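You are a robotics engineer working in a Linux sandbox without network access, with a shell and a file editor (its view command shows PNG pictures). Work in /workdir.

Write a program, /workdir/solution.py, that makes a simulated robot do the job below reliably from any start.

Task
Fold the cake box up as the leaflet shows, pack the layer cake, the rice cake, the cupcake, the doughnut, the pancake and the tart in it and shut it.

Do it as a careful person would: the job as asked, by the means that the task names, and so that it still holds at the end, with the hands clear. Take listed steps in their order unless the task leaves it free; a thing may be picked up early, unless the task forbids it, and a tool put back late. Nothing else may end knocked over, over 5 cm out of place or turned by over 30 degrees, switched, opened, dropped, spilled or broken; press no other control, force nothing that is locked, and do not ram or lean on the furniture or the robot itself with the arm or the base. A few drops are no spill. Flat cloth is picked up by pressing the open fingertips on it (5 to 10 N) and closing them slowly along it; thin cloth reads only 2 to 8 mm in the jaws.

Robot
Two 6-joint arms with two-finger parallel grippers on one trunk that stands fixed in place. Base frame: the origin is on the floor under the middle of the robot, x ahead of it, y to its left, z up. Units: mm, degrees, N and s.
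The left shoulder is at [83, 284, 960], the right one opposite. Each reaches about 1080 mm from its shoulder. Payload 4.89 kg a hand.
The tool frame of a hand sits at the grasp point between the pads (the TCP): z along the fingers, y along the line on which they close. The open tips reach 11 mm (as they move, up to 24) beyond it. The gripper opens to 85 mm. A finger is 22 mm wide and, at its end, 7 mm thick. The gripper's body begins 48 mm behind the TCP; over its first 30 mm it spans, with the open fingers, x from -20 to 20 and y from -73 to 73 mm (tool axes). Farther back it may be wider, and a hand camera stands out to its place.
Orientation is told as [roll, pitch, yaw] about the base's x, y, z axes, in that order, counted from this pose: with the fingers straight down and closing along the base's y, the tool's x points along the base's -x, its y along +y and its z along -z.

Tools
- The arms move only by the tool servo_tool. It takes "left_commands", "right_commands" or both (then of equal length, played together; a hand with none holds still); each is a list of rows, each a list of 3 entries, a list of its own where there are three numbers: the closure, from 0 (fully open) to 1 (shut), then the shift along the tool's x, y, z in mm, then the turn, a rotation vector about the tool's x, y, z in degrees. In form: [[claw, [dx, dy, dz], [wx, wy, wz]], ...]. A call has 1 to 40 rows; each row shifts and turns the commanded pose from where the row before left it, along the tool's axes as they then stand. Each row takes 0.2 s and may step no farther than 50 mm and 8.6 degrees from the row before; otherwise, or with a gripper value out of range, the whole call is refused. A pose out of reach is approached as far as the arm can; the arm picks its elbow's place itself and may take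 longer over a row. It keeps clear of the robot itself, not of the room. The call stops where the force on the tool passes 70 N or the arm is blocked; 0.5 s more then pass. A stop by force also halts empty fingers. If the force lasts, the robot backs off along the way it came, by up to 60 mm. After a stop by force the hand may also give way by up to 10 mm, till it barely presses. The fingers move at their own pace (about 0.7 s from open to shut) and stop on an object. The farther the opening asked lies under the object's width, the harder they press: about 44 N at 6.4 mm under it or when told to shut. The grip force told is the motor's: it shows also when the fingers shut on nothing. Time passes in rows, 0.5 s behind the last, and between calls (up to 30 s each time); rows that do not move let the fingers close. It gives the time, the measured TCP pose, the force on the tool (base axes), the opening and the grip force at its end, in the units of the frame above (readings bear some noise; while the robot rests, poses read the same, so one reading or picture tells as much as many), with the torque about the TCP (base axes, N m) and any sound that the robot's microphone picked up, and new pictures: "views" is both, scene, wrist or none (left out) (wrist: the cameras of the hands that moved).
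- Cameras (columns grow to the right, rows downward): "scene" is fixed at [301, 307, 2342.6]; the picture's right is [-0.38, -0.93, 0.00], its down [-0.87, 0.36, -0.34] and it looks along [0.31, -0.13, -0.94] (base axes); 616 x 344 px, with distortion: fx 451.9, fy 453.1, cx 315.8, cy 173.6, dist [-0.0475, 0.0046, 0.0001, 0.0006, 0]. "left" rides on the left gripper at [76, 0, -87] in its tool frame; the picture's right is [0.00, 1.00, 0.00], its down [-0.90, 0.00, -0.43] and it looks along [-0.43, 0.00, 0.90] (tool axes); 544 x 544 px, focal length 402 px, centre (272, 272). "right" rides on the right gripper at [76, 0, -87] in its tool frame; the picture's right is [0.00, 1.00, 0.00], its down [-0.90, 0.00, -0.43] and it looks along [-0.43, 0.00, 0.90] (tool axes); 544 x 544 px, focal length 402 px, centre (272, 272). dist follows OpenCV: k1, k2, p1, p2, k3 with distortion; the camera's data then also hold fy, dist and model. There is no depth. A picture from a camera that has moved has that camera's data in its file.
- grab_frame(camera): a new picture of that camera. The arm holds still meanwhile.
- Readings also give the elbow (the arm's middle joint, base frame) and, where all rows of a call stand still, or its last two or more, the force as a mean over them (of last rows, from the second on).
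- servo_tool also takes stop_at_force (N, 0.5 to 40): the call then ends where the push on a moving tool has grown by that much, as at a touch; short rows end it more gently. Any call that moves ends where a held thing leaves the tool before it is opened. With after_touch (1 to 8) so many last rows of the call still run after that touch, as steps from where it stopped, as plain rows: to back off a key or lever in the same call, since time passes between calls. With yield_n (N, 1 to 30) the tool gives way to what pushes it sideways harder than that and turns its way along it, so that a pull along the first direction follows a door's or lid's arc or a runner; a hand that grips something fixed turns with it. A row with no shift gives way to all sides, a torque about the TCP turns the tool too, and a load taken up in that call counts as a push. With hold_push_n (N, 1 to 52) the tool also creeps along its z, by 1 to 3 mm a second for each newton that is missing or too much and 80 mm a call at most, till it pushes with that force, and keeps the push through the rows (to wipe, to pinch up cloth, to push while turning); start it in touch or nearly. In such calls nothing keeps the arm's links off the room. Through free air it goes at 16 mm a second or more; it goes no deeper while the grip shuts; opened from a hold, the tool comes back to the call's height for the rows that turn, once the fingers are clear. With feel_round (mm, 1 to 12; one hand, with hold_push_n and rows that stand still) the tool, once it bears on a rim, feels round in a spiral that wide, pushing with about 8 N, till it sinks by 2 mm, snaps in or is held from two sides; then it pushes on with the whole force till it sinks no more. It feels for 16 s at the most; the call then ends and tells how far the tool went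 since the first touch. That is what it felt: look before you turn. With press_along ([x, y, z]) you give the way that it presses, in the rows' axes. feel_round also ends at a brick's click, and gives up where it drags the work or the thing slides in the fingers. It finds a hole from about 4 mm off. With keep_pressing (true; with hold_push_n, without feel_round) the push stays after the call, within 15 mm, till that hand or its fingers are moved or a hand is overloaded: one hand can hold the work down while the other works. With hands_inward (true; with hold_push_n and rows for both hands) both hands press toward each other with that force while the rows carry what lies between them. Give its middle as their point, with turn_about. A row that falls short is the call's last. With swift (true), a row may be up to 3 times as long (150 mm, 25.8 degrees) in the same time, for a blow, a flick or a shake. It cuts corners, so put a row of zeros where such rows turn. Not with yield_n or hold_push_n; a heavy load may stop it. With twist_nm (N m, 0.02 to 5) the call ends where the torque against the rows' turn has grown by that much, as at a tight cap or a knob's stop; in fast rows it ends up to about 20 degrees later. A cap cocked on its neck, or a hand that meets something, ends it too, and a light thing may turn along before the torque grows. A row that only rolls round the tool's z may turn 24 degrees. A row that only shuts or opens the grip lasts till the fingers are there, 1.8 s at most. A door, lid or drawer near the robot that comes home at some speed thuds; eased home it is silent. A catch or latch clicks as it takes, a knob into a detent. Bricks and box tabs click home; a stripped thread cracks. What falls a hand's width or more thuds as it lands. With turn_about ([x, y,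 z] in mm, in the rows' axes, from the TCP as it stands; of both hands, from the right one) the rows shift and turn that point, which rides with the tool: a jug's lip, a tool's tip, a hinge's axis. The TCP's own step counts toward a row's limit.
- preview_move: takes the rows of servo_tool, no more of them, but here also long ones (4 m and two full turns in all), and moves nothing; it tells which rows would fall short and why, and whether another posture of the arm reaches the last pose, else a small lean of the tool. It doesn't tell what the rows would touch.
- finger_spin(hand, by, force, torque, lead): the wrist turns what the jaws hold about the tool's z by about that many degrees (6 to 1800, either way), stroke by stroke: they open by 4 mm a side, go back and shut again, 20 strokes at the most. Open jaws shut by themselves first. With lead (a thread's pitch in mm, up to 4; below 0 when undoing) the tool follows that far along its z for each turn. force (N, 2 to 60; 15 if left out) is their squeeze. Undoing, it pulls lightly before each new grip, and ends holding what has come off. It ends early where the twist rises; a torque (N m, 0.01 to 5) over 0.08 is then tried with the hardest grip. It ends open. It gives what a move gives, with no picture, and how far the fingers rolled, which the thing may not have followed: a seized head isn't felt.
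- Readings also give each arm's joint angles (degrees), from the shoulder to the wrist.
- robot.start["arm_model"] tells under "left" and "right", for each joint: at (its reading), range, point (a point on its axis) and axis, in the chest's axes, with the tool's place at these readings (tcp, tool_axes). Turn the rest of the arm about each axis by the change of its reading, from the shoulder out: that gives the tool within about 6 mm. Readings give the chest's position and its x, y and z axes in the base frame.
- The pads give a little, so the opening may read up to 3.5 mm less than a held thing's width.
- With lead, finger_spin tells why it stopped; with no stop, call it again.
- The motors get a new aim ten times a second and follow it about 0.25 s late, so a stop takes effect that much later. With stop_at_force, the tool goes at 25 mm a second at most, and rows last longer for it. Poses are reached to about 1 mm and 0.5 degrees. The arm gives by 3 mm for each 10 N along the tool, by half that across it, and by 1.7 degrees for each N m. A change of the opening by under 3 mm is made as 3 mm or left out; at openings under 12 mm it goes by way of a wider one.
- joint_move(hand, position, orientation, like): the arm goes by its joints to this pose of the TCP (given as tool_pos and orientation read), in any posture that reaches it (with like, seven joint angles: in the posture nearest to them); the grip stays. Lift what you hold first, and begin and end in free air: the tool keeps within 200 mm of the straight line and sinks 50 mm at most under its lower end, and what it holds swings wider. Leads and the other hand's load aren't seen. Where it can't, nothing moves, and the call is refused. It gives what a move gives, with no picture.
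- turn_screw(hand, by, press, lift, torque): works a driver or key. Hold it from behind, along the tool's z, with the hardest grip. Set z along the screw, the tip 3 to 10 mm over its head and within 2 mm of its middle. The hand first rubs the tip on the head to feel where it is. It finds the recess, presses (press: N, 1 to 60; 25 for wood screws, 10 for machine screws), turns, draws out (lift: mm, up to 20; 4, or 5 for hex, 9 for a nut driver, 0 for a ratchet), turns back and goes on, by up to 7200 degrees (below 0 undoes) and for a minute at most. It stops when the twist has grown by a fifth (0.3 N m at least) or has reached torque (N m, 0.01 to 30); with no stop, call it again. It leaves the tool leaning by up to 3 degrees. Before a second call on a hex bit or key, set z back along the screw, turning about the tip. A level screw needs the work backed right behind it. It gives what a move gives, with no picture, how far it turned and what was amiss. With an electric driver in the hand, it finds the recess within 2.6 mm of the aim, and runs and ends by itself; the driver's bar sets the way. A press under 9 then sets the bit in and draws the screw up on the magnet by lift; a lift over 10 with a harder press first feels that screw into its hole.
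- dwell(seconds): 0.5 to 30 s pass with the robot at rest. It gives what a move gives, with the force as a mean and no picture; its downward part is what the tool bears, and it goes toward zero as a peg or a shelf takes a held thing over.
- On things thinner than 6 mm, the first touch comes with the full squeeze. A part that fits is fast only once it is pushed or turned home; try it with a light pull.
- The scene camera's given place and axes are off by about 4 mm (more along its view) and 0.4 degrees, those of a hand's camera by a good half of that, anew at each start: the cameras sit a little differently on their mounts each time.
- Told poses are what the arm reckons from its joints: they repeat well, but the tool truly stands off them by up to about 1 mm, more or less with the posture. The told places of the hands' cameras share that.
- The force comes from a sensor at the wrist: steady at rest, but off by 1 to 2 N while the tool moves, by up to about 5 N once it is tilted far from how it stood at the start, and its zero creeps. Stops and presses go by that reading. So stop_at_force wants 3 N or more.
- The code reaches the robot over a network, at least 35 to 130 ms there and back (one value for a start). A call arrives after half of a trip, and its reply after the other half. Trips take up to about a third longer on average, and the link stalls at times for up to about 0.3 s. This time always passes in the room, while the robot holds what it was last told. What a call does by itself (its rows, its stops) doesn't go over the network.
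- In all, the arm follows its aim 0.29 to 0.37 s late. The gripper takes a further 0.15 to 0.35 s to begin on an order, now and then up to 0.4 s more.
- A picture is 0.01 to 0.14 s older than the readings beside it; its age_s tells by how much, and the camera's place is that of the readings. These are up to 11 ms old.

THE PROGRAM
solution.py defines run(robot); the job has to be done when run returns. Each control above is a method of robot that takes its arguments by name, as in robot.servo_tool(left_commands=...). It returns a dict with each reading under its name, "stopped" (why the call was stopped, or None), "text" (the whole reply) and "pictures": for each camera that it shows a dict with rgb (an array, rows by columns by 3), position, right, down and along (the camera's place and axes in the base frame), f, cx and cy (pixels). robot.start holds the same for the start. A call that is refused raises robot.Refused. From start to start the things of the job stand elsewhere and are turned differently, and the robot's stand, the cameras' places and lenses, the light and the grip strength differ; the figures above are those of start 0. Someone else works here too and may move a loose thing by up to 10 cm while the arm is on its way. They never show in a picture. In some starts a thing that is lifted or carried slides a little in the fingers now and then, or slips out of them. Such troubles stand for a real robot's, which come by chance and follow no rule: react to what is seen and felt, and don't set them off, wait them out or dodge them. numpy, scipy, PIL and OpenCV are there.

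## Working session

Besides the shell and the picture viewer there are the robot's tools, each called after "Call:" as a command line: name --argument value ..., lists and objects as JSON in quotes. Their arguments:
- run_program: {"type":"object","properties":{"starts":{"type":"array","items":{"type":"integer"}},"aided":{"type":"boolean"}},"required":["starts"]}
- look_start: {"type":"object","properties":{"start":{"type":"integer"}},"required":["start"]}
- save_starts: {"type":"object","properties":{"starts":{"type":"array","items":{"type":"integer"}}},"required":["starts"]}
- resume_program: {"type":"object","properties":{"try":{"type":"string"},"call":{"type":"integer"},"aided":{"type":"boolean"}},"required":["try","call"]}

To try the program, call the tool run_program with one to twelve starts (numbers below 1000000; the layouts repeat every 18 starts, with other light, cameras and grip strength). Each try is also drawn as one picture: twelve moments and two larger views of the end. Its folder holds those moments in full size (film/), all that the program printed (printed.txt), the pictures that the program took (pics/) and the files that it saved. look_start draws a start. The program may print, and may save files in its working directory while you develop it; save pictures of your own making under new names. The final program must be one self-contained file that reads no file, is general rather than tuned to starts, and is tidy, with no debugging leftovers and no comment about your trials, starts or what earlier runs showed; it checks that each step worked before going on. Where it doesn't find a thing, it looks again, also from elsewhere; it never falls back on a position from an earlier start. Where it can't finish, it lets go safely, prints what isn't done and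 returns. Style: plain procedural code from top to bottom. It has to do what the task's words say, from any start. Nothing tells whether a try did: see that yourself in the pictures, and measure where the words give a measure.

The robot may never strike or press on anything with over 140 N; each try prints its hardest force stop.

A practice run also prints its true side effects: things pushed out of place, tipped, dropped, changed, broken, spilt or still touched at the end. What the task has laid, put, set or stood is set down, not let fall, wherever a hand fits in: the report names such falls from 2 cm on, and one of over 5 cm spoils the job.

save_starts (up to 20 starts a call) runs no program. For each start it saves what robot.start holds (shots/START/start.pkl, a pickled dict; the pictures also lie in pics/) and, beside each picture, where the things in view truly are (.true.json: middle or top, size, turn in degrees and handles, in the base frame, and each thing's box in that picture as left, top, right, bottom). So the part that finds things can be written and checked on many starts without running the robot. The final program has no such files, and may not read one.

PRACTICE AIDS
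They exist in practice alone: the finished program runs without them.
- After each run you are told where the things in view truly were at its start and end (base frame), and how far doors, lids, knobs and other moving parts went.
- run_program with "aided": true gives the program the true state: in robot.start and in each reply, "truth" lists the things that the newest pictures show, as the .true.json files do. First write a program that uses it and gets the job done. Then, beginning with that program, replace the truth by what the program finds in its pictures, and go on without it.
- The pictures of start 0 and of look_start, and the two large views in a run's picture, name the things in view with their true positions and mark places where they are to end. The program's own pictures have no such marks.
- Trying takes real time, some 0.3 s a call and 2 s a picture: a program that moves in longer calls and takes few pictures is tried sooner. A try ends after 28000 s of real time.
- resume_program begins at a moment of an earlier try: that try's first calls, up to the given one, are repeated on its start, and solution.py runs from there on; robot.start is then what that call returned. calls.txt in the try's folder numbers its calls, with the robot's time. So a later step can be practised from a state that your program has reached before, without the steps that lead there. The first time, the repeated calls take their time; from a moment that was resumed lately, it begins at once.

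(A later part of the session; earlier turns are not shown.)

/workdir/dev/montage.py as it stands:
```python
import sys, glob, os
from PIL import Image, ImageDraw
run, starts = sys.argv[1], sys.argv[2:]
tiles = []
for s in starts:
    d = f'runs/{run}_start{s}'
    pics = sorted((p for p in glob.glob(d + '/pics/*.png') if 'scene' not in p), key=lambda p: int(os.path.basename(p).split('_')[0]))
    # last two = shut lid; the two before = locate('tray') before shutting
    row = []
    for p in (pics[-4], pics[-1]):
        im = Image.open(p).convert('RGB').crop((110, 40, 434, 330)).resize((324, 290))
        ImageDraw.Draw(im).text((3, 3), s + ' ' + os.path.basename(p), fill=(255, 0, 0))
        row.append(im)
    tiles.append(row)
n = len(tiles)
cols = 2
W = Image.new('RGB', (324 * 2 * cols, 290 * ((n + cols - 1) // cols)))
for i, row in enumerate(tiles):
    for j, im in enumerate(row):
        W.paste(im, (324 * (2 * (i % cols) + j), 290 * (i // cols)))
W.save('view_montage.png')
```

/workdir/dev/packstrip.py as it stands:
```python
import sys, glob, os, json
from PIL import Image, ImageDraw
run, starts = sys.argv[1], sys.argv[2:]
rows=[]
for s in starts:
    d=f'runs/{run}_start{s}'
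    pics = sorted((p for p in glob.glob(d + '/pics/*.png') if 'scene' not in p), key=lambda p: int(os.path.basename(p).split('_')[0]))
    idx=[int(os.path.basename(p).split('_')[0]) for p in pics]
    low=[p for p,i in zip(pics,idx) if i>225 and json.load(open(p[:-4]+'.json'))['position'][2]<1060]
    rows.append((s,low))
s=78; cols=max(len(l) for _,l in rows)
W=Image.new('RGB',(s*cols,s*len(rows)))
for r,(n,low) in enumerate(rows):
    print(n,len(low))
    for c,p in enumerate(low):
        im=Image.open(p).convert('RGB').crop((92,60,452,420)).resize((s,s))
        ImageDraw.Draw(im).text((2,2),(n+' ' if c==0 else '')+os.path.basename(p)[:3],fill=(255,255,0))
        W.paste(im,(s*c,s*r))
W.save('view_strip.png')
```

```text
truly, at the start (base frame, mm): cake box middle [818.0, 131.0, 741.0], turned 170.0 degrees; layer cake middle [751.0, 419.0, 765.0], turned -31.0 degrees; cake box inside top [818.0, 129.0, 743.0], turned 170.0 degrees; rice cake middle [829.0, -448.0, 765.0], turned -17.0 degrees; cupcake middle [807.0, 483.0, 767.0], turned -43.0 degrees; doughnut middle [867.0, -372.0, 760.0], turned -29.0 degrees; pancake middle [862.0, 548.0, 761.0], turned -28.0 degrees; tart middle [905.0, -295.0, 761.0], turned -14.0 degrees; cake box right side middle [699.0, 151.0, 741.0], turned to 0.0 degrees (shut 90.0, open 0.0); cake box right front ear middle [718.0, 257.0, 741.0], turned to -0.0 degrees (shut 90.0, open 0.0); cake box right back ear middle [682.0, 47.0, 741.0], turned to 0.0 degrees (shut 90.0, open 0.0); cake box front wall middle [836.0, 235.0, 741.0], turned to -0.0 degrees (shut 90.0, open 0.0); cake box right lid wing middle [674.0, -57.0, 741.0], turned to 0.0 degrees (shut 90.0, open 0.0); cake box wall top middle [841.0, 262.0, 741.0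], turned to -0.0 degrees (shut 90.0, open 0.0); cake box inner wall middle [845.0, 288.0, 741.0], turned to 0.0 degrees (shut 90.0, open 0.0)
truly, at the end (base frame, mm): cake box middle [707.0, 74.0, 741.0], turned 179.0 degrees; cake box inside top [707.0, 72.0, 743.0], turned 179.0 degrees; leaf board middle [807.0, 483.0, 745.0], turned -38.0 degrees; cake box wall top middle [709.0, 153.0, 789.0], turned to 93.4 degrees (shut 90.0, open 0.0); leaf board middle [867.0, -372.0, 745.0], turned -24.0 degrees; cake box front wall middle [709.0, 156.0, 766.0], turned to 89.4 degrees (shut 90.0, open 0.0); cake box back wall middle [705.0, -9.0, 766.0], turned to 87.5 degrees (shut 90.0, open 0.0); cake box inner wall middle [709.0, 149.0, 766.0], turned to 85.7 degrees (shut 90.0, open 0.0); cake box right front ear middle [641.0, 154.0, 766.0], turned to 89.6 degrees (shut 90.0, open 0.0); cake box lid flap middle [709.0, 144.0, 765.0], turned to 85.2 degrees (shut 90.0, open 0.0); cake box lid middle [707.0, 67.0, 787.0], turned to 94.4 degrees (shut 90.0, open 0.0); cake box right lid wing middle [617.0, 72.0, 768.0], turned to 95.9 degrees (shut 90.0, open 0.0); cake box right side middle [610.0, 76.0, 766.0], turned to 89.9 degrees (shut 90.0, open 0.0); cake box left lid wing middle [798.0, 67.0, 768.0], turned to 93.7 degrees (shut 90.0, open 0.0); cake box left side middle [803.0, 72.0, 766.0], turned to 89.7 degrees (shut 90.0, open 0.0)
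truly, parts that move: cake box right side turns from 90 (shut) to 0 (open) degrees: 0 at the start, -0.5 to 147.5 on the way, 89.9 at the end; cake box right front ear turns from 90 (shut) to 0 (open) degrees: -0 at the start, -31.4 to 156.1 on the way, 89.6 at the end; cake box right back ear turns from 90 (shut) to 0 (open) degrees: 0 at the start, -31.4 to 159.3 on the way, 89.6 at the end; cake box front wall turns from 90 (shut) to 0 (open) degrees: -0 at the start, -0 to 90.5 on the way, 89.4 at the end; cake box right lid wing turns from 90 (shut) to 0 (open) degrees: 0 at the start, -0.1 to 163.6 on the way, 95.9 at the end; cake box wall top turns from 90 (shut) to 0 (open) degrees: -0 at the start, -0 to 98.2 on the way, 93.4 at the end; cake box inner wall turns from 90 (shut) to 0 (open) degrees: 0 at the start, 0 to 109.4 on the way, 85.7 at the end; cake box lid flap turns from 90 (shut) to 0 (open) degrees: 0 at the start, 0 to 103.3 on the way, 85.2 at the end
The box is folded, packed and shut.

start 178: the program ran to its end; ended at 870 s after 409 calls; force stops 0; side effects: none; picture: runs/083_start178/film.png
truly, at the start (base frame, mm): cake box middle [822.0, -41.0, 741.0], turned 7.0 degrees; layer cake middle [873.0, 411.0, 765.0], turned -8.0 degrees; cake box inside top [822.0, -39.0, 743.0], turned 7.0 degrees; rice cake middle [876.0, -476.0, 765.0], turned -12.0 degrees; cupcake middle [899.0, 492.0, 767.0], turned -20.0 degrees; doughnut middle [907.0, -397.0, 760.0], turned -24.0 degrees; pancake middle [925.0, 573.0, 761.0], turned -5.0 degrees; tart middle [938.0, -318.0, 761.0], turned -9.0 degrees; cake box left front ear middle [716.0, -163.0, 741.0], turned to -0.0 degrees (shut 90.0, open 0.0); cake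 box left lid wing middle [686.0, 153.0, 741.0], turned to 0.0 degrees (shut 90.0, open 0.0); cake box lid flap middle [783.0, 259.0, 741.0], turned to 0.0 degrees (shut 90.0, open 0.0); cake box inner wall middle [843.0, -200.0, 741.0], turned to 0.0 degrees (shut 90.0, open 0.0); cake box lid middle [796.0, 164.0, 741.0], turned to 0.0 degrees (shut 90.0, open 0.0); cake box wall top middle [839.0, -173.0, 741.0], turned to -0.0 degrees (shut 90.0, open 0.0); cake box front wall middle [836.0, -146.0, 741.0], turned to -0.0 degrees (shut 90.0, open 0.0); cake box left back ear middle [689.0, 48.0, 741.0], turned to 0.0 degrees (shut 90.0, open 0.0)
truly, at the end (base frame, mm): cake box middle [707.0, -67.0, 741.0], turned 0.0 degrees; layer cake middle [657.0, -101.0, 758.0], turned -90.0 degrees; cake box inside top [707.0, -66.0, 743.0], turned 0.0 degrees; rice cake middle [756.0, -101.0, 758.0], turned -89.0 degrees; cupcake middle [706.0, -95.0, 760.0], turned -25.0 degrees; doughnut middle [653.0, -38.0, 753.0], turned -26.0 degrees; pancake middle [707.0, -30.0, 754.0], turned -90.0 degrees; tart middle [760.0, -37.0, 754.0], turned -15.0 degrees; cake box wall top middle [708.0, -146.0, 789.0], turned to 94.8 degrees (shut 90.0, open 0.0); leaf board middle [907.0, -397.0, 745.0], turned -19.0 degrees; cake box front wall middle [708.0, -149.0, 766.0], turned to 89.4 degrees (shut 90.0, open 0.0); cake box back wall middle [707.0, 15.0, 766.0], turned to 87.7 degrees (shut 90.0, open 0.0); cake box inner wall middle [708.0, -142.0, 765.0], turned to 84.4 degrees (shut 90.0, open 0.0); cake box lid flap middle [708.0, -138.0, 764.0], turned to 85.1 degrees (shut 90.0, open 0.0); cake box left back ear middle [638.0, 10.0, 765.0], turned to 91.1 degrees (shut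 90.0, open 0.0); cake box right back ear middle [777.0, 11.0, 766.0], turned to 91.0 degrees (shut 90.0, open 0.0)
truly, parts that move: cake box left front ear turns from 90 (shut) to 0 (open) degrees: -0 at the start, -38.9 to 158.9 on the way, 89.6 at the end; cake box left lid wing turns from 90 (shut) to 0 (open) degrees: 0 at the start, -0.1 to 163.1 on the way, 95.6 at the end; cake box lid flap turns from 90 (shut) to 0 (open) degrees: 0 at the start, 0 to 103.7 on the way, 85.1 at the end; cake box inner wall turns from 90 (shut) to 0 (open) degrees: 0 at the start, 0 to 109.3 on the way, 84.4 at the end; cake box lid turns from 90 (shut) to 0 (open) degrees: 0 at the start, -1.2 to 94.6 on the way, 94.6 at the end; cake box wall top turns from 90 (shut) to 0 (open) degrees: -0 at the start, -0 to 98.3 on the way, 94.8 at the end; cake box front wall turns from 90 (shut) to 0 (open) degrees: -0 at the start, -0 to 90.5 on the way, 89.4 at the end; cake box left back ear turns from 90 (shut) to 0 (open) degrees: 0 at the start, -38.9 to 160.4 on the way, 91.1 at the end
The box is folded, packed and shut.

start 179: the program ran to its end; ended at 826 s after 391 calls; force stops 0; side effects: none; picture: runs/083_start179/film.png
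truly, at the start (base frame, mm): cake box middle [831.0, 92.0, 741.0], turned 176.0 degrees; layer cake middle [880.0, 560.0, 765.0], turned 138.0 degrees; cake box inside top [831.0, 90.0, 743.0], turned 176.0 degrees; rice cake middle [865.0, -367.0, 765.0], turned -167.0 degrees; cupcake middle [813.0, 508.0, 767.0], turned 126.0 degrees; doughnut middle [869.0, -452.0, 760.0], turned -179.0 degrees; pancake middle [746.0, 455.0, 761.0], turned 141.0 degrees; tart middle [874.0, -537.0, 761.0], turned -164.0 degrees; cake box right front ear middle [719.0, 208.0, 741.0], turned to -0.0 degrees (shut 90.0, open 0.0); cake box right side middle [711.0, 101.0, 741.0], turned to 0.0 degrees (shut 90.0, open 0.0); cake box wall top middle [841.0, 225.0, 741.0], turned to -0.0 degrees (shut 90.0, open 0.0); cake box front wall middle [839.0, 197.0, 741.0], turned to -0.0 degrees (shut 90.0, open 0.0); cake box inner wall middle [843.0, 251.0, 741.0], turned to 0.0 degrees (shut 90.0, open 0.0); cake box right back ear middle [703.0, -4.0, 741.0], turned to 0.0 degrees (shut 90.0, open 0.0)
truly, at the end (base frame, mm): cake box middle [706.0, 77.0, 741.0], turned 180.0 degrees; cake box inside top [706.0, 76.0, 743.0], turned 180.0 degrees; leaf board middle [813.0, 508.0, 745.0], turned 131.0 degrees; cake box wall top middle [706.0, 156.0, 789.0], turned to 93.8 degrees (shut 90.0, open 0.0); cake box front wall middle [706.0, 159.0, 766.0], turned to 89.4 degrees (shut 90.0, open 0.0); cake box back wall middle [706.0, -5.0, 766.0], turned to 87.6 degrees (shut 90.0, open 0.0); cake box inner wall middle [706.0, 152.0, 765.0], turned to 85.3 degrees (shut 90.0, open 0.0); cake box right front ear middle [639.0, 156.0, 765.0], turned to 89.6 degrees (shut 90.0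, open 0.0); cake box lid flap middle [706.0, 148.0, 765.0], turned to 85.5 degrees (shut 90.0, open 0.0); cake box right back ear middle [637.0, 0.0, 765.0], turned to 90.8 degrees (shut 90.0, open 0.0); leaf board middle [869.0, -452.0, 745.0], turned -174.0 degrees; cake box lid middle [706.0, 70.0, 787.0], turned to 94.2 degrees (shut 90.0, open 0.0); cake box right lid wing middle [616.0, 73.0, 769.0], turned to 94.3 degrees (shut 90.0, open 0.0); cake box right side middle [610.0, 78.0, 766.0], turned to 90.1 degrees (shut 90.0, open 0.0); cake box left lid wing middle [797.0, 73.0, 769.0], turned to 94.2 degrees (shut 90.0, open 0.0); cake box left side middle [803.0, 77.0, 766.0], turned to 89.7 degrees (shut 90.0, open 0.0)
truly, parts that move: cake box right front ear turns from 90 (shut) to 0 (open) degrees: -0 at the start, -42.2 to 155.7 on the way, 89.6 at the end; cake box right side turns from 90 (shut) to 0 (open) degrees: 0 at the start, -0.2 to 150 on the way, 90.1 at the end; cake box wall top turns from 90 (shut) to 0 (open) degrees: -0 at the start, -0 to 97.9 on the way, 93.8 at the end; cake box front wall turns from 90 (shut) to 0 (open) degrees: -0 at the start, -0 to 90.3 on the way, 89.4 at the end; cake box inner wall turns from 90 (shut) to 0 (open) degrees: 0 at the start, 0 to 109.3 on the way, 85.3 at the end; cake box right back ear turns from 90 (shut) to 0 (open) degrees: 0 at the start, -42.2 to 161.6 on the way, 90.8 at the end; cake box right lid wing turns from 90 (shut) to 0 (open) degrees: 0 at the start, -0.5 to 161.2 on the way, 94.3 at the end; cake box lid flap turns from 90 (shut) to 0 (open) degrees: 0 at the start, 0 to 102.8 on the way, 85.5 at the end
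The box is folded, packed and shut.

start 183: the program ran to its end; ended at 863 s after 422 calls; force stops 0; side effects: none; picture: runs/083_start183/film.png
truly, at the start (base frame, mm): cake box middle [738.0, -48.0, 741.0], turned 176.0 degrees; layer cake middle [772.0, 440.0, 765.0], turned -129.0 degrees; cake box inside top [738.0, -50.0, 743.0], turned 176.0 degrees; rice cake middle [963.0, -575.0, 765.0], turned 41.0 degrees; cupcake middle [828.0, 376.0, 767.0], turned -141.0 degrees; doughnut middle [918.0, -502.0, 760.0], turned 29.0 degrees; pancake middle [885.0, 312.0, 761.0], turned -126.0 degrees; tart middle [874.0, -430.0, 761.0], turned 44.0 degrees; cake box right lid wing middle [614.0, -249.0, 741.0], turned to 0.0 degrees (shut 90.0, open 0.0); cake box right front ear middle [625.0, 68.0, 741.0], turned to -0.0 degrees (shut 90.0, open 0.0); cake box lid flap middle [717.0, -349.0, 741.0], turned to 0.0 degrees (shut 90.0, open 0.0); cake box right back ear middle [611.0, -144.0, 741.0], turned to 0.0 degrees (shut 90.0, open 0.0); cake box lid middle [724.0, -254.0, 741.0], turned to 0.0 degrees (shut 90.0, open 0.0); cake box inner wall middle [749.0, 112.0, 741.0], turned to 0.0 degrees (shut 90.0, open 0.0); cake box wall top middle [747.0, 85.0, 741.0], turned to -0.0 degrees (shut 90.0, open 0.0); cake box right side middle [618.0, -39.0, 741.0], turned to 0.0 degrees (shut 90.0, open 0.0)
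truly, at the end (base frame, mm): cake box middle [707.0, 62.0, 741.0], turned 179.0 degrees; cake box inside top [707.0, 60.0, 743.0], turned 179.0 degrees; leaf board middle [828.0, 376.0, 745.0], turned -136.0 degrees; cake box wall top middle [708.0, 140.0, 789.0], turned to 94.8 degrees (shut 90.0, open 0.0); cake box front wall middle [708.0, 143.0, 766.0], turned to 89.4 degrees (shut 90.0, open 0.0); cake box back wall middle [705.0, -21.0, 766.0], turned to 87.6 degrees (shut 90.0, open 0.0); cake box inner wall middle [708.0, 136.0, 765.0], turned to 84.4 degrees (shut 90.0, open 0.0); cake box right front ear middle [641.0, 141.0, 765.0], turned to 89.6 degrees (shut 90.0, open 0.0); cake box lid flap middle [708.0, 132.0, 763.0], turned to 84.9 degrees (shut 90.0, open 0.0); cake box right back ear middle [636.0, -15.0, 765.0], turned to 90.7 degrees (shut 90.0, open 0.0); cake box lid middle [707.0, 55.0, 786.0], turned to 94.8 degrees (shut 90.0, open 0.0); cake box right lid wing middle [616.0, 58.0, 768.0], turned to 95.8 degrees (shut 90.0, open 0.0); cake box right side middle [610.0, 63.0, 766.0], turned to 90.1 degrees (shut 90.0, open 0.0); cake box left lid wing middle [797.0, 55.0, 768.0], turned to 95.1 degrees (shut 90.0, open 0.0); cake box left side middle [803.0, 60.0, 766.0], turned to 89.9 degrees (shut 90.0, open 0.0); leaf board middle [918.0, -502.0, 745.0], turned 34.0 degrees
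truly, parts that move: cake box right lid wing turns from 90 (shut) to 0 (open) degrees: 0 at the start, -0.1 to 163.5 on the way, 95.8 at the end; cake box right front ear turns from 90 (shut) to 0 (open) degrees: -0 at the start, -38.9 to 159 on the way, 89.6 at the end; cake box lid flap turns from 90 (shut) to 0 (open) degrees: 0 at the start, 0 to 105.4 on the way, 84.9 at the end; cake box right back ear turns from 90 (shut) to 0 (open) degrees: 0 at the start, -38.9 to 160.6 on the way, 90.7 at the end; cake box lid turns from 90 (shut) to 0 (open) degrees: 0 at the start, -1.2 to 94.8 on the way, 94.8 at the end; cake box inner wall turns from 90 (shut) to 0 (open) degrees: 0 at the start, 0 to 109.1 on the way, 84.4 at the end; cake box wall top turns from 90 (shut) to 0 (open) degrees: -0 at the start, -0 to 98.1 on the way, 94.8 at the end; cake box right side turns from 90 (shut) to 0 (open) degrees: 0 at the start, -0.7 to 149.2 on the way, 90.1 at the end
The box is folded, packed and shut.

start 184: the program ran to its end; ended at 824 s after 376 calls; force stops 0; side effects: none; picture: runs/083_start184/film.png
truly, at the start (base frame, mm): cake box middle [738.0, 53.0, 741.0], turned 171.0 degrees; layer cake middle [756.0, 562.0, 765.0], turned -133.0 degrees; cake box inside top [737.0, 51.0, 743.0], turned 171.0 degrees; rice cake middle [827.0, -518.0, 765.0], turned 7.0 degrees; cupcake middle [807.0, 494.0, 767.0], turned -145.0 degrees; doughnut middle [831.0, -433.0, 760.0], turned -5.0 degrees; pancake middle [858.0, 426.0, 761.0], turned -130.0 degrees; tart middle [834.0, -348.0, 761.0], turned 10.0 degrees; cake box lid flap middle [690.0, -246.0, 741.0], turned to 0.0 degrees (shut 90.0, open 0.0); cake box lid middle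 [705.0, -151.0, 741.0], turned to -0.0 degrees (shut 90.0, open 0.0); cake box right lid wing middle [596.0, -137.0, 741.0], turned to 0.0 degrees (shut 90.0, open 0.0); cake box left lid wing middle [814.0, -172.0, 741.0], turned to 0.0 degrees (shut 90.0, open 0.0); cake box right front ear middle [635.0, 177.0, 741.0], turned to -0.0 degrees (shut 90.0, open 0.0); cake box inner wall middle [763.0, 211.0, 741.0], turned to -0.0 degrees (shut 90.0, open 0.0); cake box back wall middle [721.0, -52.0, 741.0], turned to -0.0 degrees (shut 90.0, open 0.0); cake box wall top middle [758.0, 184.0, 741.0], turned to -0.0 degrees (shut 90.0, open 0.0)
truly, at the end (base frame, mm): cake box middle [705.0, 65.0, 741.0], turned 180.0 degrees; cake box inside top [705.0, 63.0, 743.0], turned 180.0 degrees; leaf board middle [807.0, 494.0, 745.0], turned -140.0 degrees; cake box wall top middle [706.0, 144.0, 789.0], turned to 94.1 degrees (shut 90.0, open 0.0); leaf board middle [831.0, -433.0, 745.0], turned 0.0 degrees; cake box front wall middle [706.0, 147.0, 766.0], turned to 89.4 degrees (shut 90.0, open 0.0); cake box back wall middle [705.0, -18.0, 766.0], turned to 87.6 degrees (shut 90.0, open 0.0); cake box inner wall middle [706.0, 140.0, 765.0], turned to 85.1 degrees (shut 90.0, open 0.0); cake box right front ear middle [638.0, 144.0, 765.0], turned to 89.6 degrees (shut 90.0, open 0.0); cake box lid flap middle [706.0, 135.0, 765.0], turned to 85.5 degrees (shut 90.0, open 0.0); cake box lid middle [705.0, 58.0, 787.0], turned to 94.2 degrees (shut 90.0, open 0.0); cake box right lid wing middle [615.0, 61.0, 769.0], turned to 95.3 degrees (shut 90.0, open 0.0); cake box right side middle [609.0, 65.0, 766.0], turned to 90.1 degrees (shut 90.0, open 0.0); cake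 box left lid wing middle [796.0, 60.0, 769.0], turned to 93.9 degrees (shut 90.0, open 0.0); cake box left side middle [802.0, 65.0, 766.0], turned to 89.8 degrees (shut 90.0, open 0.0)
truly, parts that move: cake box lid flap turns from 90 (shut) to 0 (open) degrees: 0 at the start, 0 to 104.1 on the way, 85.5 at the end; cake box lid turns from 90 (shut) to 0 (open) degrees: -0 at the start, -1.2 to 94.2 on the way, 94.2 at the end; cake box right lid wing turns from 90 (shut) to 0 (open) degrees: 0 at the start, 0 to 162.8 on the way, 95.3 at the end; cake box left lid wing turns from 90 (shut) to 0 (open) degrees: 0 at the start, 0 to 160.5 on the way, 93.9 at the end; cake box right front ear turns from 90 (shut) to 0 (open) degrees: -0 at the start, -35.6 to 156.5 on the way, 89.6 at the end; cake box inner wall turns from 90 (shut) to 0 (open) degrees: -0 at the start, -0 to 109.8 on the way, 85.1 at the end; cake box back wall turns from 90 (shut) to 0 (open) degrees: -0 at the start, -0 to 90.7 on the way, 87.6 at the end; cake box wall top turns from 90 (shut) to 0 (open) degrees: -0 at the start, -0 to 98.3 on the way, 94.1 at the end
The box is folded, packed and shut.

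start 188: the program ran to its end; ended at 902 s after 431 calls; force stops 0; side effects: none; picture: runs/083_start188/film.png
truly, at the start (base frame, mm): cake box middle [846.0, 41.0, 741.0], turned 156.0 degrees; layer cake middle [799.0, 515.0, 765.0], turned -168.0 degrees; cake box inside top [846.0, 39.0, 743.0], turned 156.0 degrees; rice cake middle [879.0, -502.0, 765.0], turned 12.0 degrees; cupcake middle [803.0, 430.0, 767.0], turned -180.0 degrees; doughnut middle [876.0, -417.0, 760.0], turned 0.0 degrees; pancake middle [807.0, 345.0, 761.0], turned -165.0 degrees; tart middle [873.0, -332.0, 761.0], turned 15.0 degrees; cake box lid flap middle [723.0, -235.0, 741.0], turned to 0.0 degrees (shut 90.0, open 0.0); cake box right lid wing middle [660.0, -105.0, 741.0], turned to 0.0 degrees (shut 90.0, open 0.0); cake box right front ear middle [780.0, 188.0, 741.0], turned to -0.0 degrees (shut 90.0, open 0.0); cake box lid middle [762.0, -148.0, 741.0], turned to -0.0 degrees (shut 90.0, open 0.0); cake box right side middle [736.0, 90.0, 741.0], turned to 0.0 degrees (shut 90.0, open 0.0); leaf board middle [803.0, 430.0, 745.0], turned -175.0 degrees; cake box left lid wing middle [862.0, -195.0, 741.0], turned to 0.0 degrees (shut 90.0, open 0.0); cake box right back ear middle [693.0, -6.0, 741.0], turned to 0.0 degrees (shut 90.0, open 0.0)
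truly, at the end (base frame, mm): cake box middle [803.0, 79.0, 741.0], turned -179.0 degrees; cake box inside top [803.0, 77.0, 743.0], turned -179.0 degrees; leaf board middle [803.0, 430.0, 745.0], turned -175.0 degrees; leaf board middle [876.0, -417.0, 745.0], turned 5.0 degrees; cake box wall top middle [802.0, 158.0, 790.0], turned to 83.9 degrees (shut 90.0, open 0.0); cake box front wall middle [802.0, 161.0, 766.0], turned to 89.4 degrees (shut 90.0, open 0.0); cake box inner wall middle [802.0, 154.0, 767.0], turned to 95.2 degrees (shut 90.0, open 0.0); cake box back wall middle [804.0, -4.0, 766.0], turned to 87.8 degrees (shut 90.0, open 0.0); cake box right front ear middle [735.0, 157.0, 766.0], turned to 89.6 degrees (shut 90.0, open 0.0); cake box lid flap middle [802.0, 149.0, 765.0], turned to 86.0 degrees (shut 90.0, open 0.0); cake box right back ear middle [734.0, 1.0, 766.0], turned to 92.8 degrees (shut 90.0, open 0.0); cake box lid middle [803.0, 72.0, 787.0], turned to 93.8 degrees (shut 90.0, open 0.0); cake box right lid wing middle [713.0, 74.0, 769.0], turned to 95.9 degrees (shut 90.0, open 0.0); cake box right side middle [706.0, 78.0, 766.0], turned to 89.6 degrees (shut 90.0, open 0.0); cake box left lid wing middle [893.0, 76.0, 769.0], turned to 95.1 degrees (shut 90.0, open 0.0); cake box left side middle [900.0, 80.0, 766.0], turned to 89.6 degrees (shut 90.0, open 0.0)
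truly, parts that move: cake box lid flap turns from 90 (shut) to 0 (open) degrees: 0 at the start, 0 to 102.9 on the way, 86 at the end; cake box right lid wing turns from 90 (shut) to 0 (open) degrees: 0 at the start, -0.5 to 163.6 on the way, 95.9 at the end; cake box right front ear turns from 90 (shut) to 0 (open) degrees: -0 at the start, -27.9 to 157.6 on the way, 89.6 at the end; cake box lid turns from 90 (shut) to 0 (open) degrees: -0 at the start, -1.3 to 93.8 on the way, 93.8 at the end; cake box right side turns from 90 (shut) to 0 (open) degrees: 0 at the start, -1.2 to 146.5 on the way, 89.6 at the end; cake box left lid wing turns from 90 (shut) to 0 (open) degrees: 0 at the start, 0 to 162.4 on the way, 95.1 at the end; cake box right back ear turns from 90 (shut) to 0 (open) degrees: 0 at the start, -27.9 to 161.5 on the way, 92.8 at the end; cake box back wall turns from 90 (shut) to 0 (open) degrees: -0 at the start, -0 to 90.6 on the way, 87.8 at the end
The box is folded, packed and shut.

start 191: the program ran to its end; ended at 892 s after 410 calls; force stops 0; side effects: none; picture: runs/083_start191/film.png
truly, at the start (base frame, mm): cake box middle [819.0, -74.0, 741.0], turned 5.0 degrees; layer cake middle [748.0, 389.0, 765.0], turned -114.0 degrees; cake box inside top [819.0, -72.0, 743.0], turned 5.0 degrees; rice cake middle [804.0, -566.0, 765.0], turned 22.0 degrees; cupcake middle [819.0, 342.0, 767.0], turned -126.0 degrees; doughnut middle [786.0, -483.0, 760.0], turned 10.0 degrees; pancake middle [889.0, 294.0, 761.0], turned -111.0 degrees; tart middle [768.0, -400.0, 761.0], turned 25.0 degrees; cake box left lid wing middle [692.0, 126.0, 741.0], turned to 0.0 degrees (shut 90.0, open 0.0); cake box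 left back ear middle [690.0, 21.0, 741.0], turned to 0.0 degrees (shut 90.0, open 0.0); cake box lid middle [802.0, 132.0, 741.0], turned to 0.0 degrees (shut 90.0, open 0.0); cake box lid flap middle [794.0, 227.0, 741.0], turned to 0.0 degrees (shut 90.0, open 0.0); cake box back wall middle [810.0, 32.0, 741.0], turned to -0.0 degrees (shut 90.0, open 0.0); cake box left front ear middle [708.0, -191.0, 741.0], turned to -0.0 degrees (shut 90.0, open 0.0); cake box left side middle [699.0, -84.0, 741.0], turned to 0.0 degrees (shut 90.0, open 0.0); leaf board middle [819.0, 342.0, 745.0], turned -121.0 degrees
truly, at the end (base frame, mm): cake box middle [704.0, -75.0, 741.0], turned 0.0 degrees; layer cake middle [653.0, -109.0, 758.0], turned -90.0 degrees; cake box inside top [704.0, -74.0, 743.0], turned 0.0 degrees; rice cake middle [753.0, -109.0, 758.0], turned 90.0 degrees; cupcake middle [702.0, -104.0, 760.0], turned -121.0 degrees; doughnut middle [754.0, -46.0, 753.0], turned 15.0 degrees; pancake middle [704.0, -39.0, 754.0], turned -90.0 degrees; tart middle [652.0, -44.0, 754.0], turned 23.0 degrees; leaf board middle [786.0, -483.0, 745.0], turned 15.0 degrees; leaf board middle [819.0, 343.0, 745.0], turned -121.0 degrees; cake box wall top middle [704.0, -154.0, 789.0], turned to 94.0 degrees (shut 90.0, open 0.0); cake box front wall middle [704.0, -157.0, 766.0], turned to 89.4 degrees (shut 90.0, open 0.0); cake box back wall middle [704.0, 7.0, 766.0], turned to 87.6 degrees (shut 90.0, open 0.0); cake box inner wall middle [704.0, -150.0, 765.0], turned to 85.1 degrees (shut 90.0, open 0.0); cake box left back ear middle [635.0, 3.0, 765.0], turned to 91.0 degrees (shut 90.0, open 0.0); cake box lid flap middle [704.0, -145.0, 763.0], turned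 to 84.8 degrees (shut 90.0, open 0.0)
truly, parts that move: cake box left lid wing turns from 90 (shut) to 0 (open) degrees: 0 at the start, -0.8 to 164 on the way, 96.2 at the end; cake box left back ear turns from 90 (shut) to 0 (open) degrees: 0 at the start, -39.9 to 162.9 on the way, 91 at the end; cake box lid turns from 90 (shut) to 0 (open) degrees: 0 at the start, -0.4 to 94.8 on the way, 94.8 at the end; cake box lid flap turns from 90 (shut) to 0 (open) degrees: 0 at the start, 0 to 105.4 on the way, 84.8 at the end; cake box back wall turns from 90 (shut) to 0 (open) degrees: -0 at the start, -0 to 90.7 on the way, 87.6 at the end; cake box left front ear turns from 90 (shut) to 0 (open) degrees: -0 at the start, -40 to 158.1 on the way, 89.6 at the end; cake box left side turns from 90 (shut) to 0 (open) degrees: 0 at the start, -0.3 to 149.4 on the way, 91.5 at the end; cake box front wall turns from 90 (shut) to 0 (open) degrees: -0 at the start, -0 to 90.5 on the way, 89.4 at the end
The box is folded, packed and shut.

start 198: the program ran to its end; ended at 878 s after 429 calls; force stops 0; side effects: none; picture: runs/083_start198/film.png
truly, at the start (base frame, mm): cake box middle [842.0, 8.0, 741.0], turned 17.0 degrees; layer cake middle [879.0, 631.0, 765.0], turned 155.0 degrees; cake box inside top [841.0, 10.0, 743.0], turned 17.0 degrees; rice cake middle [758.0, -331.0, 765.0], turned -52.0 degrees; cupcake middle [831.0, 561.0, 767.0], turned 143.0 degrees; doughnut middle [833.0, -290.0, 760.0], turned -64.0 degrees; pancake middle [782.0, 491.0, 761.0], turned 158.0 degrees; tart middle [908.0, -250.0, 761.0], turned -49.0 degrees; cake box lid flap middle [751.0, 297.0, 741.0], turned to 0.0 degrees (shut 90.0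, open 0.0); cake box left lid wing middle [674.0, 175.0, 741.0], turned to 0.0 degrees (shut 90.0, open 0.0); cake box lid middle [780.0, 205.0, 741.0], turned to 0.0 degrees (shut 90.0, open 0.0); leaf board middle [831.0, 561.0, 745.0], turned 148.0 degrees; cake box right lid wing middle [885.0, 241.0, 741.0], turned to 0.0 degrees (shut 90.0, open 0.0); cake box left back ear middle [695.0, 72.0, 741.0], turned to 0.0 degrees (shut 90.0, open 0.0); cake box back wall middle [810.0, 109.0, 741.0], turned to -0.0 degrees (shut 90.0, open 0.0)
truly, at the end (base frame, mm): cake box middle [708.0, -61.0, 741.0], turned 1.0 degrees; layer cake middle [759.0, -93.0, 758.0], turned 91.0 degrees; cake box inside top [708.0, -59.0, 743.0], turned 1.0 degrees; rice cake middle [657.0, -94.0, 758.0], turned -89.0 degrees; cupcake middle [707.0, -89.0, 760.0], turned 134.0 degrees; doughnut middle [655.0, -32.0, 753.0], turned -72.0 degrees; pancake middle [706.0, -23.0, 754.0], turned 91.0 degrees; tart middle [760.0, -30.0, 754.0], turned -59.0 degrees; leaf board middle [833.0, -290.0, 745.0], turned -59.0 degrees; cake box wall top middle [709.0, -139.0, 789.0], turned to 93.8 degrees (shut 90.0, open 0.0); cake box front wall middle [709.0, -143.0, 766.0], turned to 89.4 degrees (shut 90.0, open 0.0); cake box back wall middle [707.0, 22.0, 766.0], turned to 87.6 degrees (shut 90.0, open 0.0); cake box inner wall middle [709.0, -136.0, 765.0], turned to 85.3 degrees (shut 90.0, open 0.0); cake box left back ear middle [637.0, 16.0, 766.0], turned to 91.0 degrees (shut 90.0, open 0.0); cake box lid flap middle [709.0, -131.0, 765.0], turned to 85.4 degrees (shut 90.0, open 0.0); cake box right back ear middle [777.0, 18.0, 766.0], turned to 90.8 degrees (shut 90.0, open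 0.0)
truly, parts that move: cake box lid flap turns from 90 (shut) to 0 (open) degrees: 0 at the start, 0 to 103.5 on the way, 85.4 at the end; cake box left lid wing turns from 90 (shut) to 0 (open) degrees: 0 at the start, -0.2 to 161.9 on the way, 94.8 at the end; cake box lid turns from 90 (shut) to 0 (open) degrees: 0 at the start, -1.3 to 94.3 on the way, 94.3 at the end; cake box right lid wing turns from 90 (shut) to 0 (open) degrees: 0 at the start, 0 to 164 on the way, 95.9 at the end; cake box left back ear turns from 90 (shut) to 0 (open) degrees: 0 at the start, -33.1 to 162.3 on the way, 91 at the end; cake box back wall turns from 90 (shut) to 0 (open) degrees: -0 at the start, -0 to 90.7 on the way, 87.6 at the end; cake box left front ear turns from 90 (shut) to 0 (open) degrees: -0 at the start, -33.2 to 157.4 on the way, 89.6 at the end; cake box left side turns from 90 (shut) to 0 (open) degrees: 0 at the start, 0 to 147.8 on the way, 89.8 at the end
The box is folded, packed and shut.

start 200: the program ran to its end; ended at 887 s after 418 calls; force stops 0; side effects: none; picture: runs/083_start200/film.png
truly, at the start (base frame, mm): cake box middle [838.0, 115.0, 741.0], turned 154.0 degrees; layer cake middle [810.0, 428.0, 765.0], turned -34.0 degrees; cake box inside top [837.0, 114.0, 743.0], turned 154.0 degrees; rice cake middle [746.0, -427.0, 765.0], turned -20.0 degrees; cupcake middle [868.0, 490.0, 767.0], turned -46.0 degrees; doughnut middle [788.0, -353.0, 760.0], turned -32.0 degrees; pancake middle [927.0, 552.0, 761.0], turned -31.0 degrees; tart middle [829.0, -278.0, 761.0], turned -17.0 degrees; cake box right side middle [729.0, 168.0, 741.0], turned to 0.0 degrees (shut 90.0, open 0.0); cake box right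 front ear middle [777.0, 264.0, 741.0], turned to -0.0 degrees (shut 90.0, open 0.0); cake box right back ear middle [684.0, 73.0, 741.0], turned to 0.0 degrees (shut 90.0, open 0.0); cake box lid flap middle [706.0, -157.0, 741.0], turned to 0.0 degrees (shut 90.0, open 0.0); cake box right lid wing middle [647.0, -25.0, 741.0], turned to 0.0 degrees (shut 90.0, open 0.0); cake box lid middle [748.0, -70.0, 741.0], turned to 0.0 degrees (shut 90.0, open 0.0); cake box front wall middle [884.0, 210.0, 741.0], turned to -0.0 degrees (shut 90.0, open 0.0); cake box wall top middle [896.0, 235.0, 741.0], turned to -0.0 degrees (shut 90.0, open 0.0)
truly, at the end (base frame, mm): cake box middle [757.0, 136.0, 741.0], turned 180.0 degrees; cake box inside top [757.0, 134.0, 743.0], turned 180.0 degrees; leaf board middle [868.0, 490.0, 745.0], turned -41.0 degrees; leaf board middle [788.0, -353.0, 745.0], turned -27.0 degrees; cake box wall top middle [758.0, 214.0, 789.0], turned to 91.4 degrees (shut 90.0, open 0.0); cake box front wall middle [758.0, 218.0, 766.0], turned to 89.4 degrees (shut 90.0, open 0.0); cake box inner wall middle [758.0, 210.0, 766.0], turned to 87.8 degrees (shut 90.0, open 0.0); cake box right front ear middle [690.0, 214.0, 766.0], turned to 89.6 degrees (shut 90.0, open 0.0); cake box back wall middle [757.0, 53.0, 766.0], turned to 87.5 degrees (shut 90.0, open 0.0); cake box lid flap middle [758.0, 206.0, 766.0], turned to 85.8 degrees (shut 90.0, open 0.0); cake box right back ear middle [687.0, 57.0, 766.0], turned to 89.4 degrees (shut 90.0, open 0.0); cake box lid middle [757.0, 129.0, 788.0], turned to 93.9 degrees (shut 90.0, open 0.0); cake box right lid wing middle [667.0, 132.0, 769.0], turned to 95.8 degrees (shut 90.0, open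 0.0); cake box right side middle [661.0, 136.0, 766.0], turned to 89.6 degrees (shut 90.0, open 0.0); cake box left lid wing middle [848.0, 131.0, 769.0], turned to 94.7 degrees (shut 90.0, open 0.0); cake box left side middle [854.0, 135.0, 766.0], turned to 89.5 degrees (shut 90.0, open 0.0)
truly, parts that move: cake box right side turns from 90 (shut) to 0 (open) degrees: 0 at the start, -0.1 to 147.9 on the way, 89.6 at the end; cake box right front ear turns from 90 (shut) to 0 (open) degrees: -0 at the start, -33.5 to 158.2 on the way, 89.6 at the end; cake box right back ear turns from 90 (shut) to 0 (open) degrees: 0 at the start, -33.5 to 160.3 on the way, 89.4 at the end; cake box lid flap turns from 90 (shut) to 0 (open) degrees: 0 at the start, 0 to 103.2 on the way, 85.8 at the end; cake box right lid wing turns from 90 (shut) to 0 (open) degrees: 0 at the start, -0.3 to 163.7 on the way, 95.8 at the end; cake box lid turns from 90 (shut) to 0 (open) degrees: 0 at the start, -1.3 to 93.9 on the way, 93.9 at the end; cake box front wall turns from 90 (shut) to 0 (open) degrees: -0 at the start, -0 to 90.5 on the way, 89.4 at the end; cake box wall top turns from 90 (shut) to 0 (open) degrees: -0 at the start, -0 to 98 on the way, 91.4 at the end
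The box is folded, packed and shut.
```

```bash
cd /workdir && python3 dev/packstrip.py 083 171 174 175 176 178 179 183 184 188 191 198 200 | tr '\n' ';'; python3 dev/montage.py 083 171 174 175 176 179 183 184 188 200; cmp solution.py good082/solution.py && echo same; grep -nE "truth|DEBUG|open\(|pickle|import os|start [0-9]|runs/" solution.py; python3 -m pyflakes solution.py 2>&1 | head
```

```text
171 18;174 18;175 19;176 18;178 18;179 18;183 18;184 18;188 23;191 18;198 27;200 18;same
python3.13: No module named pyflakes
```

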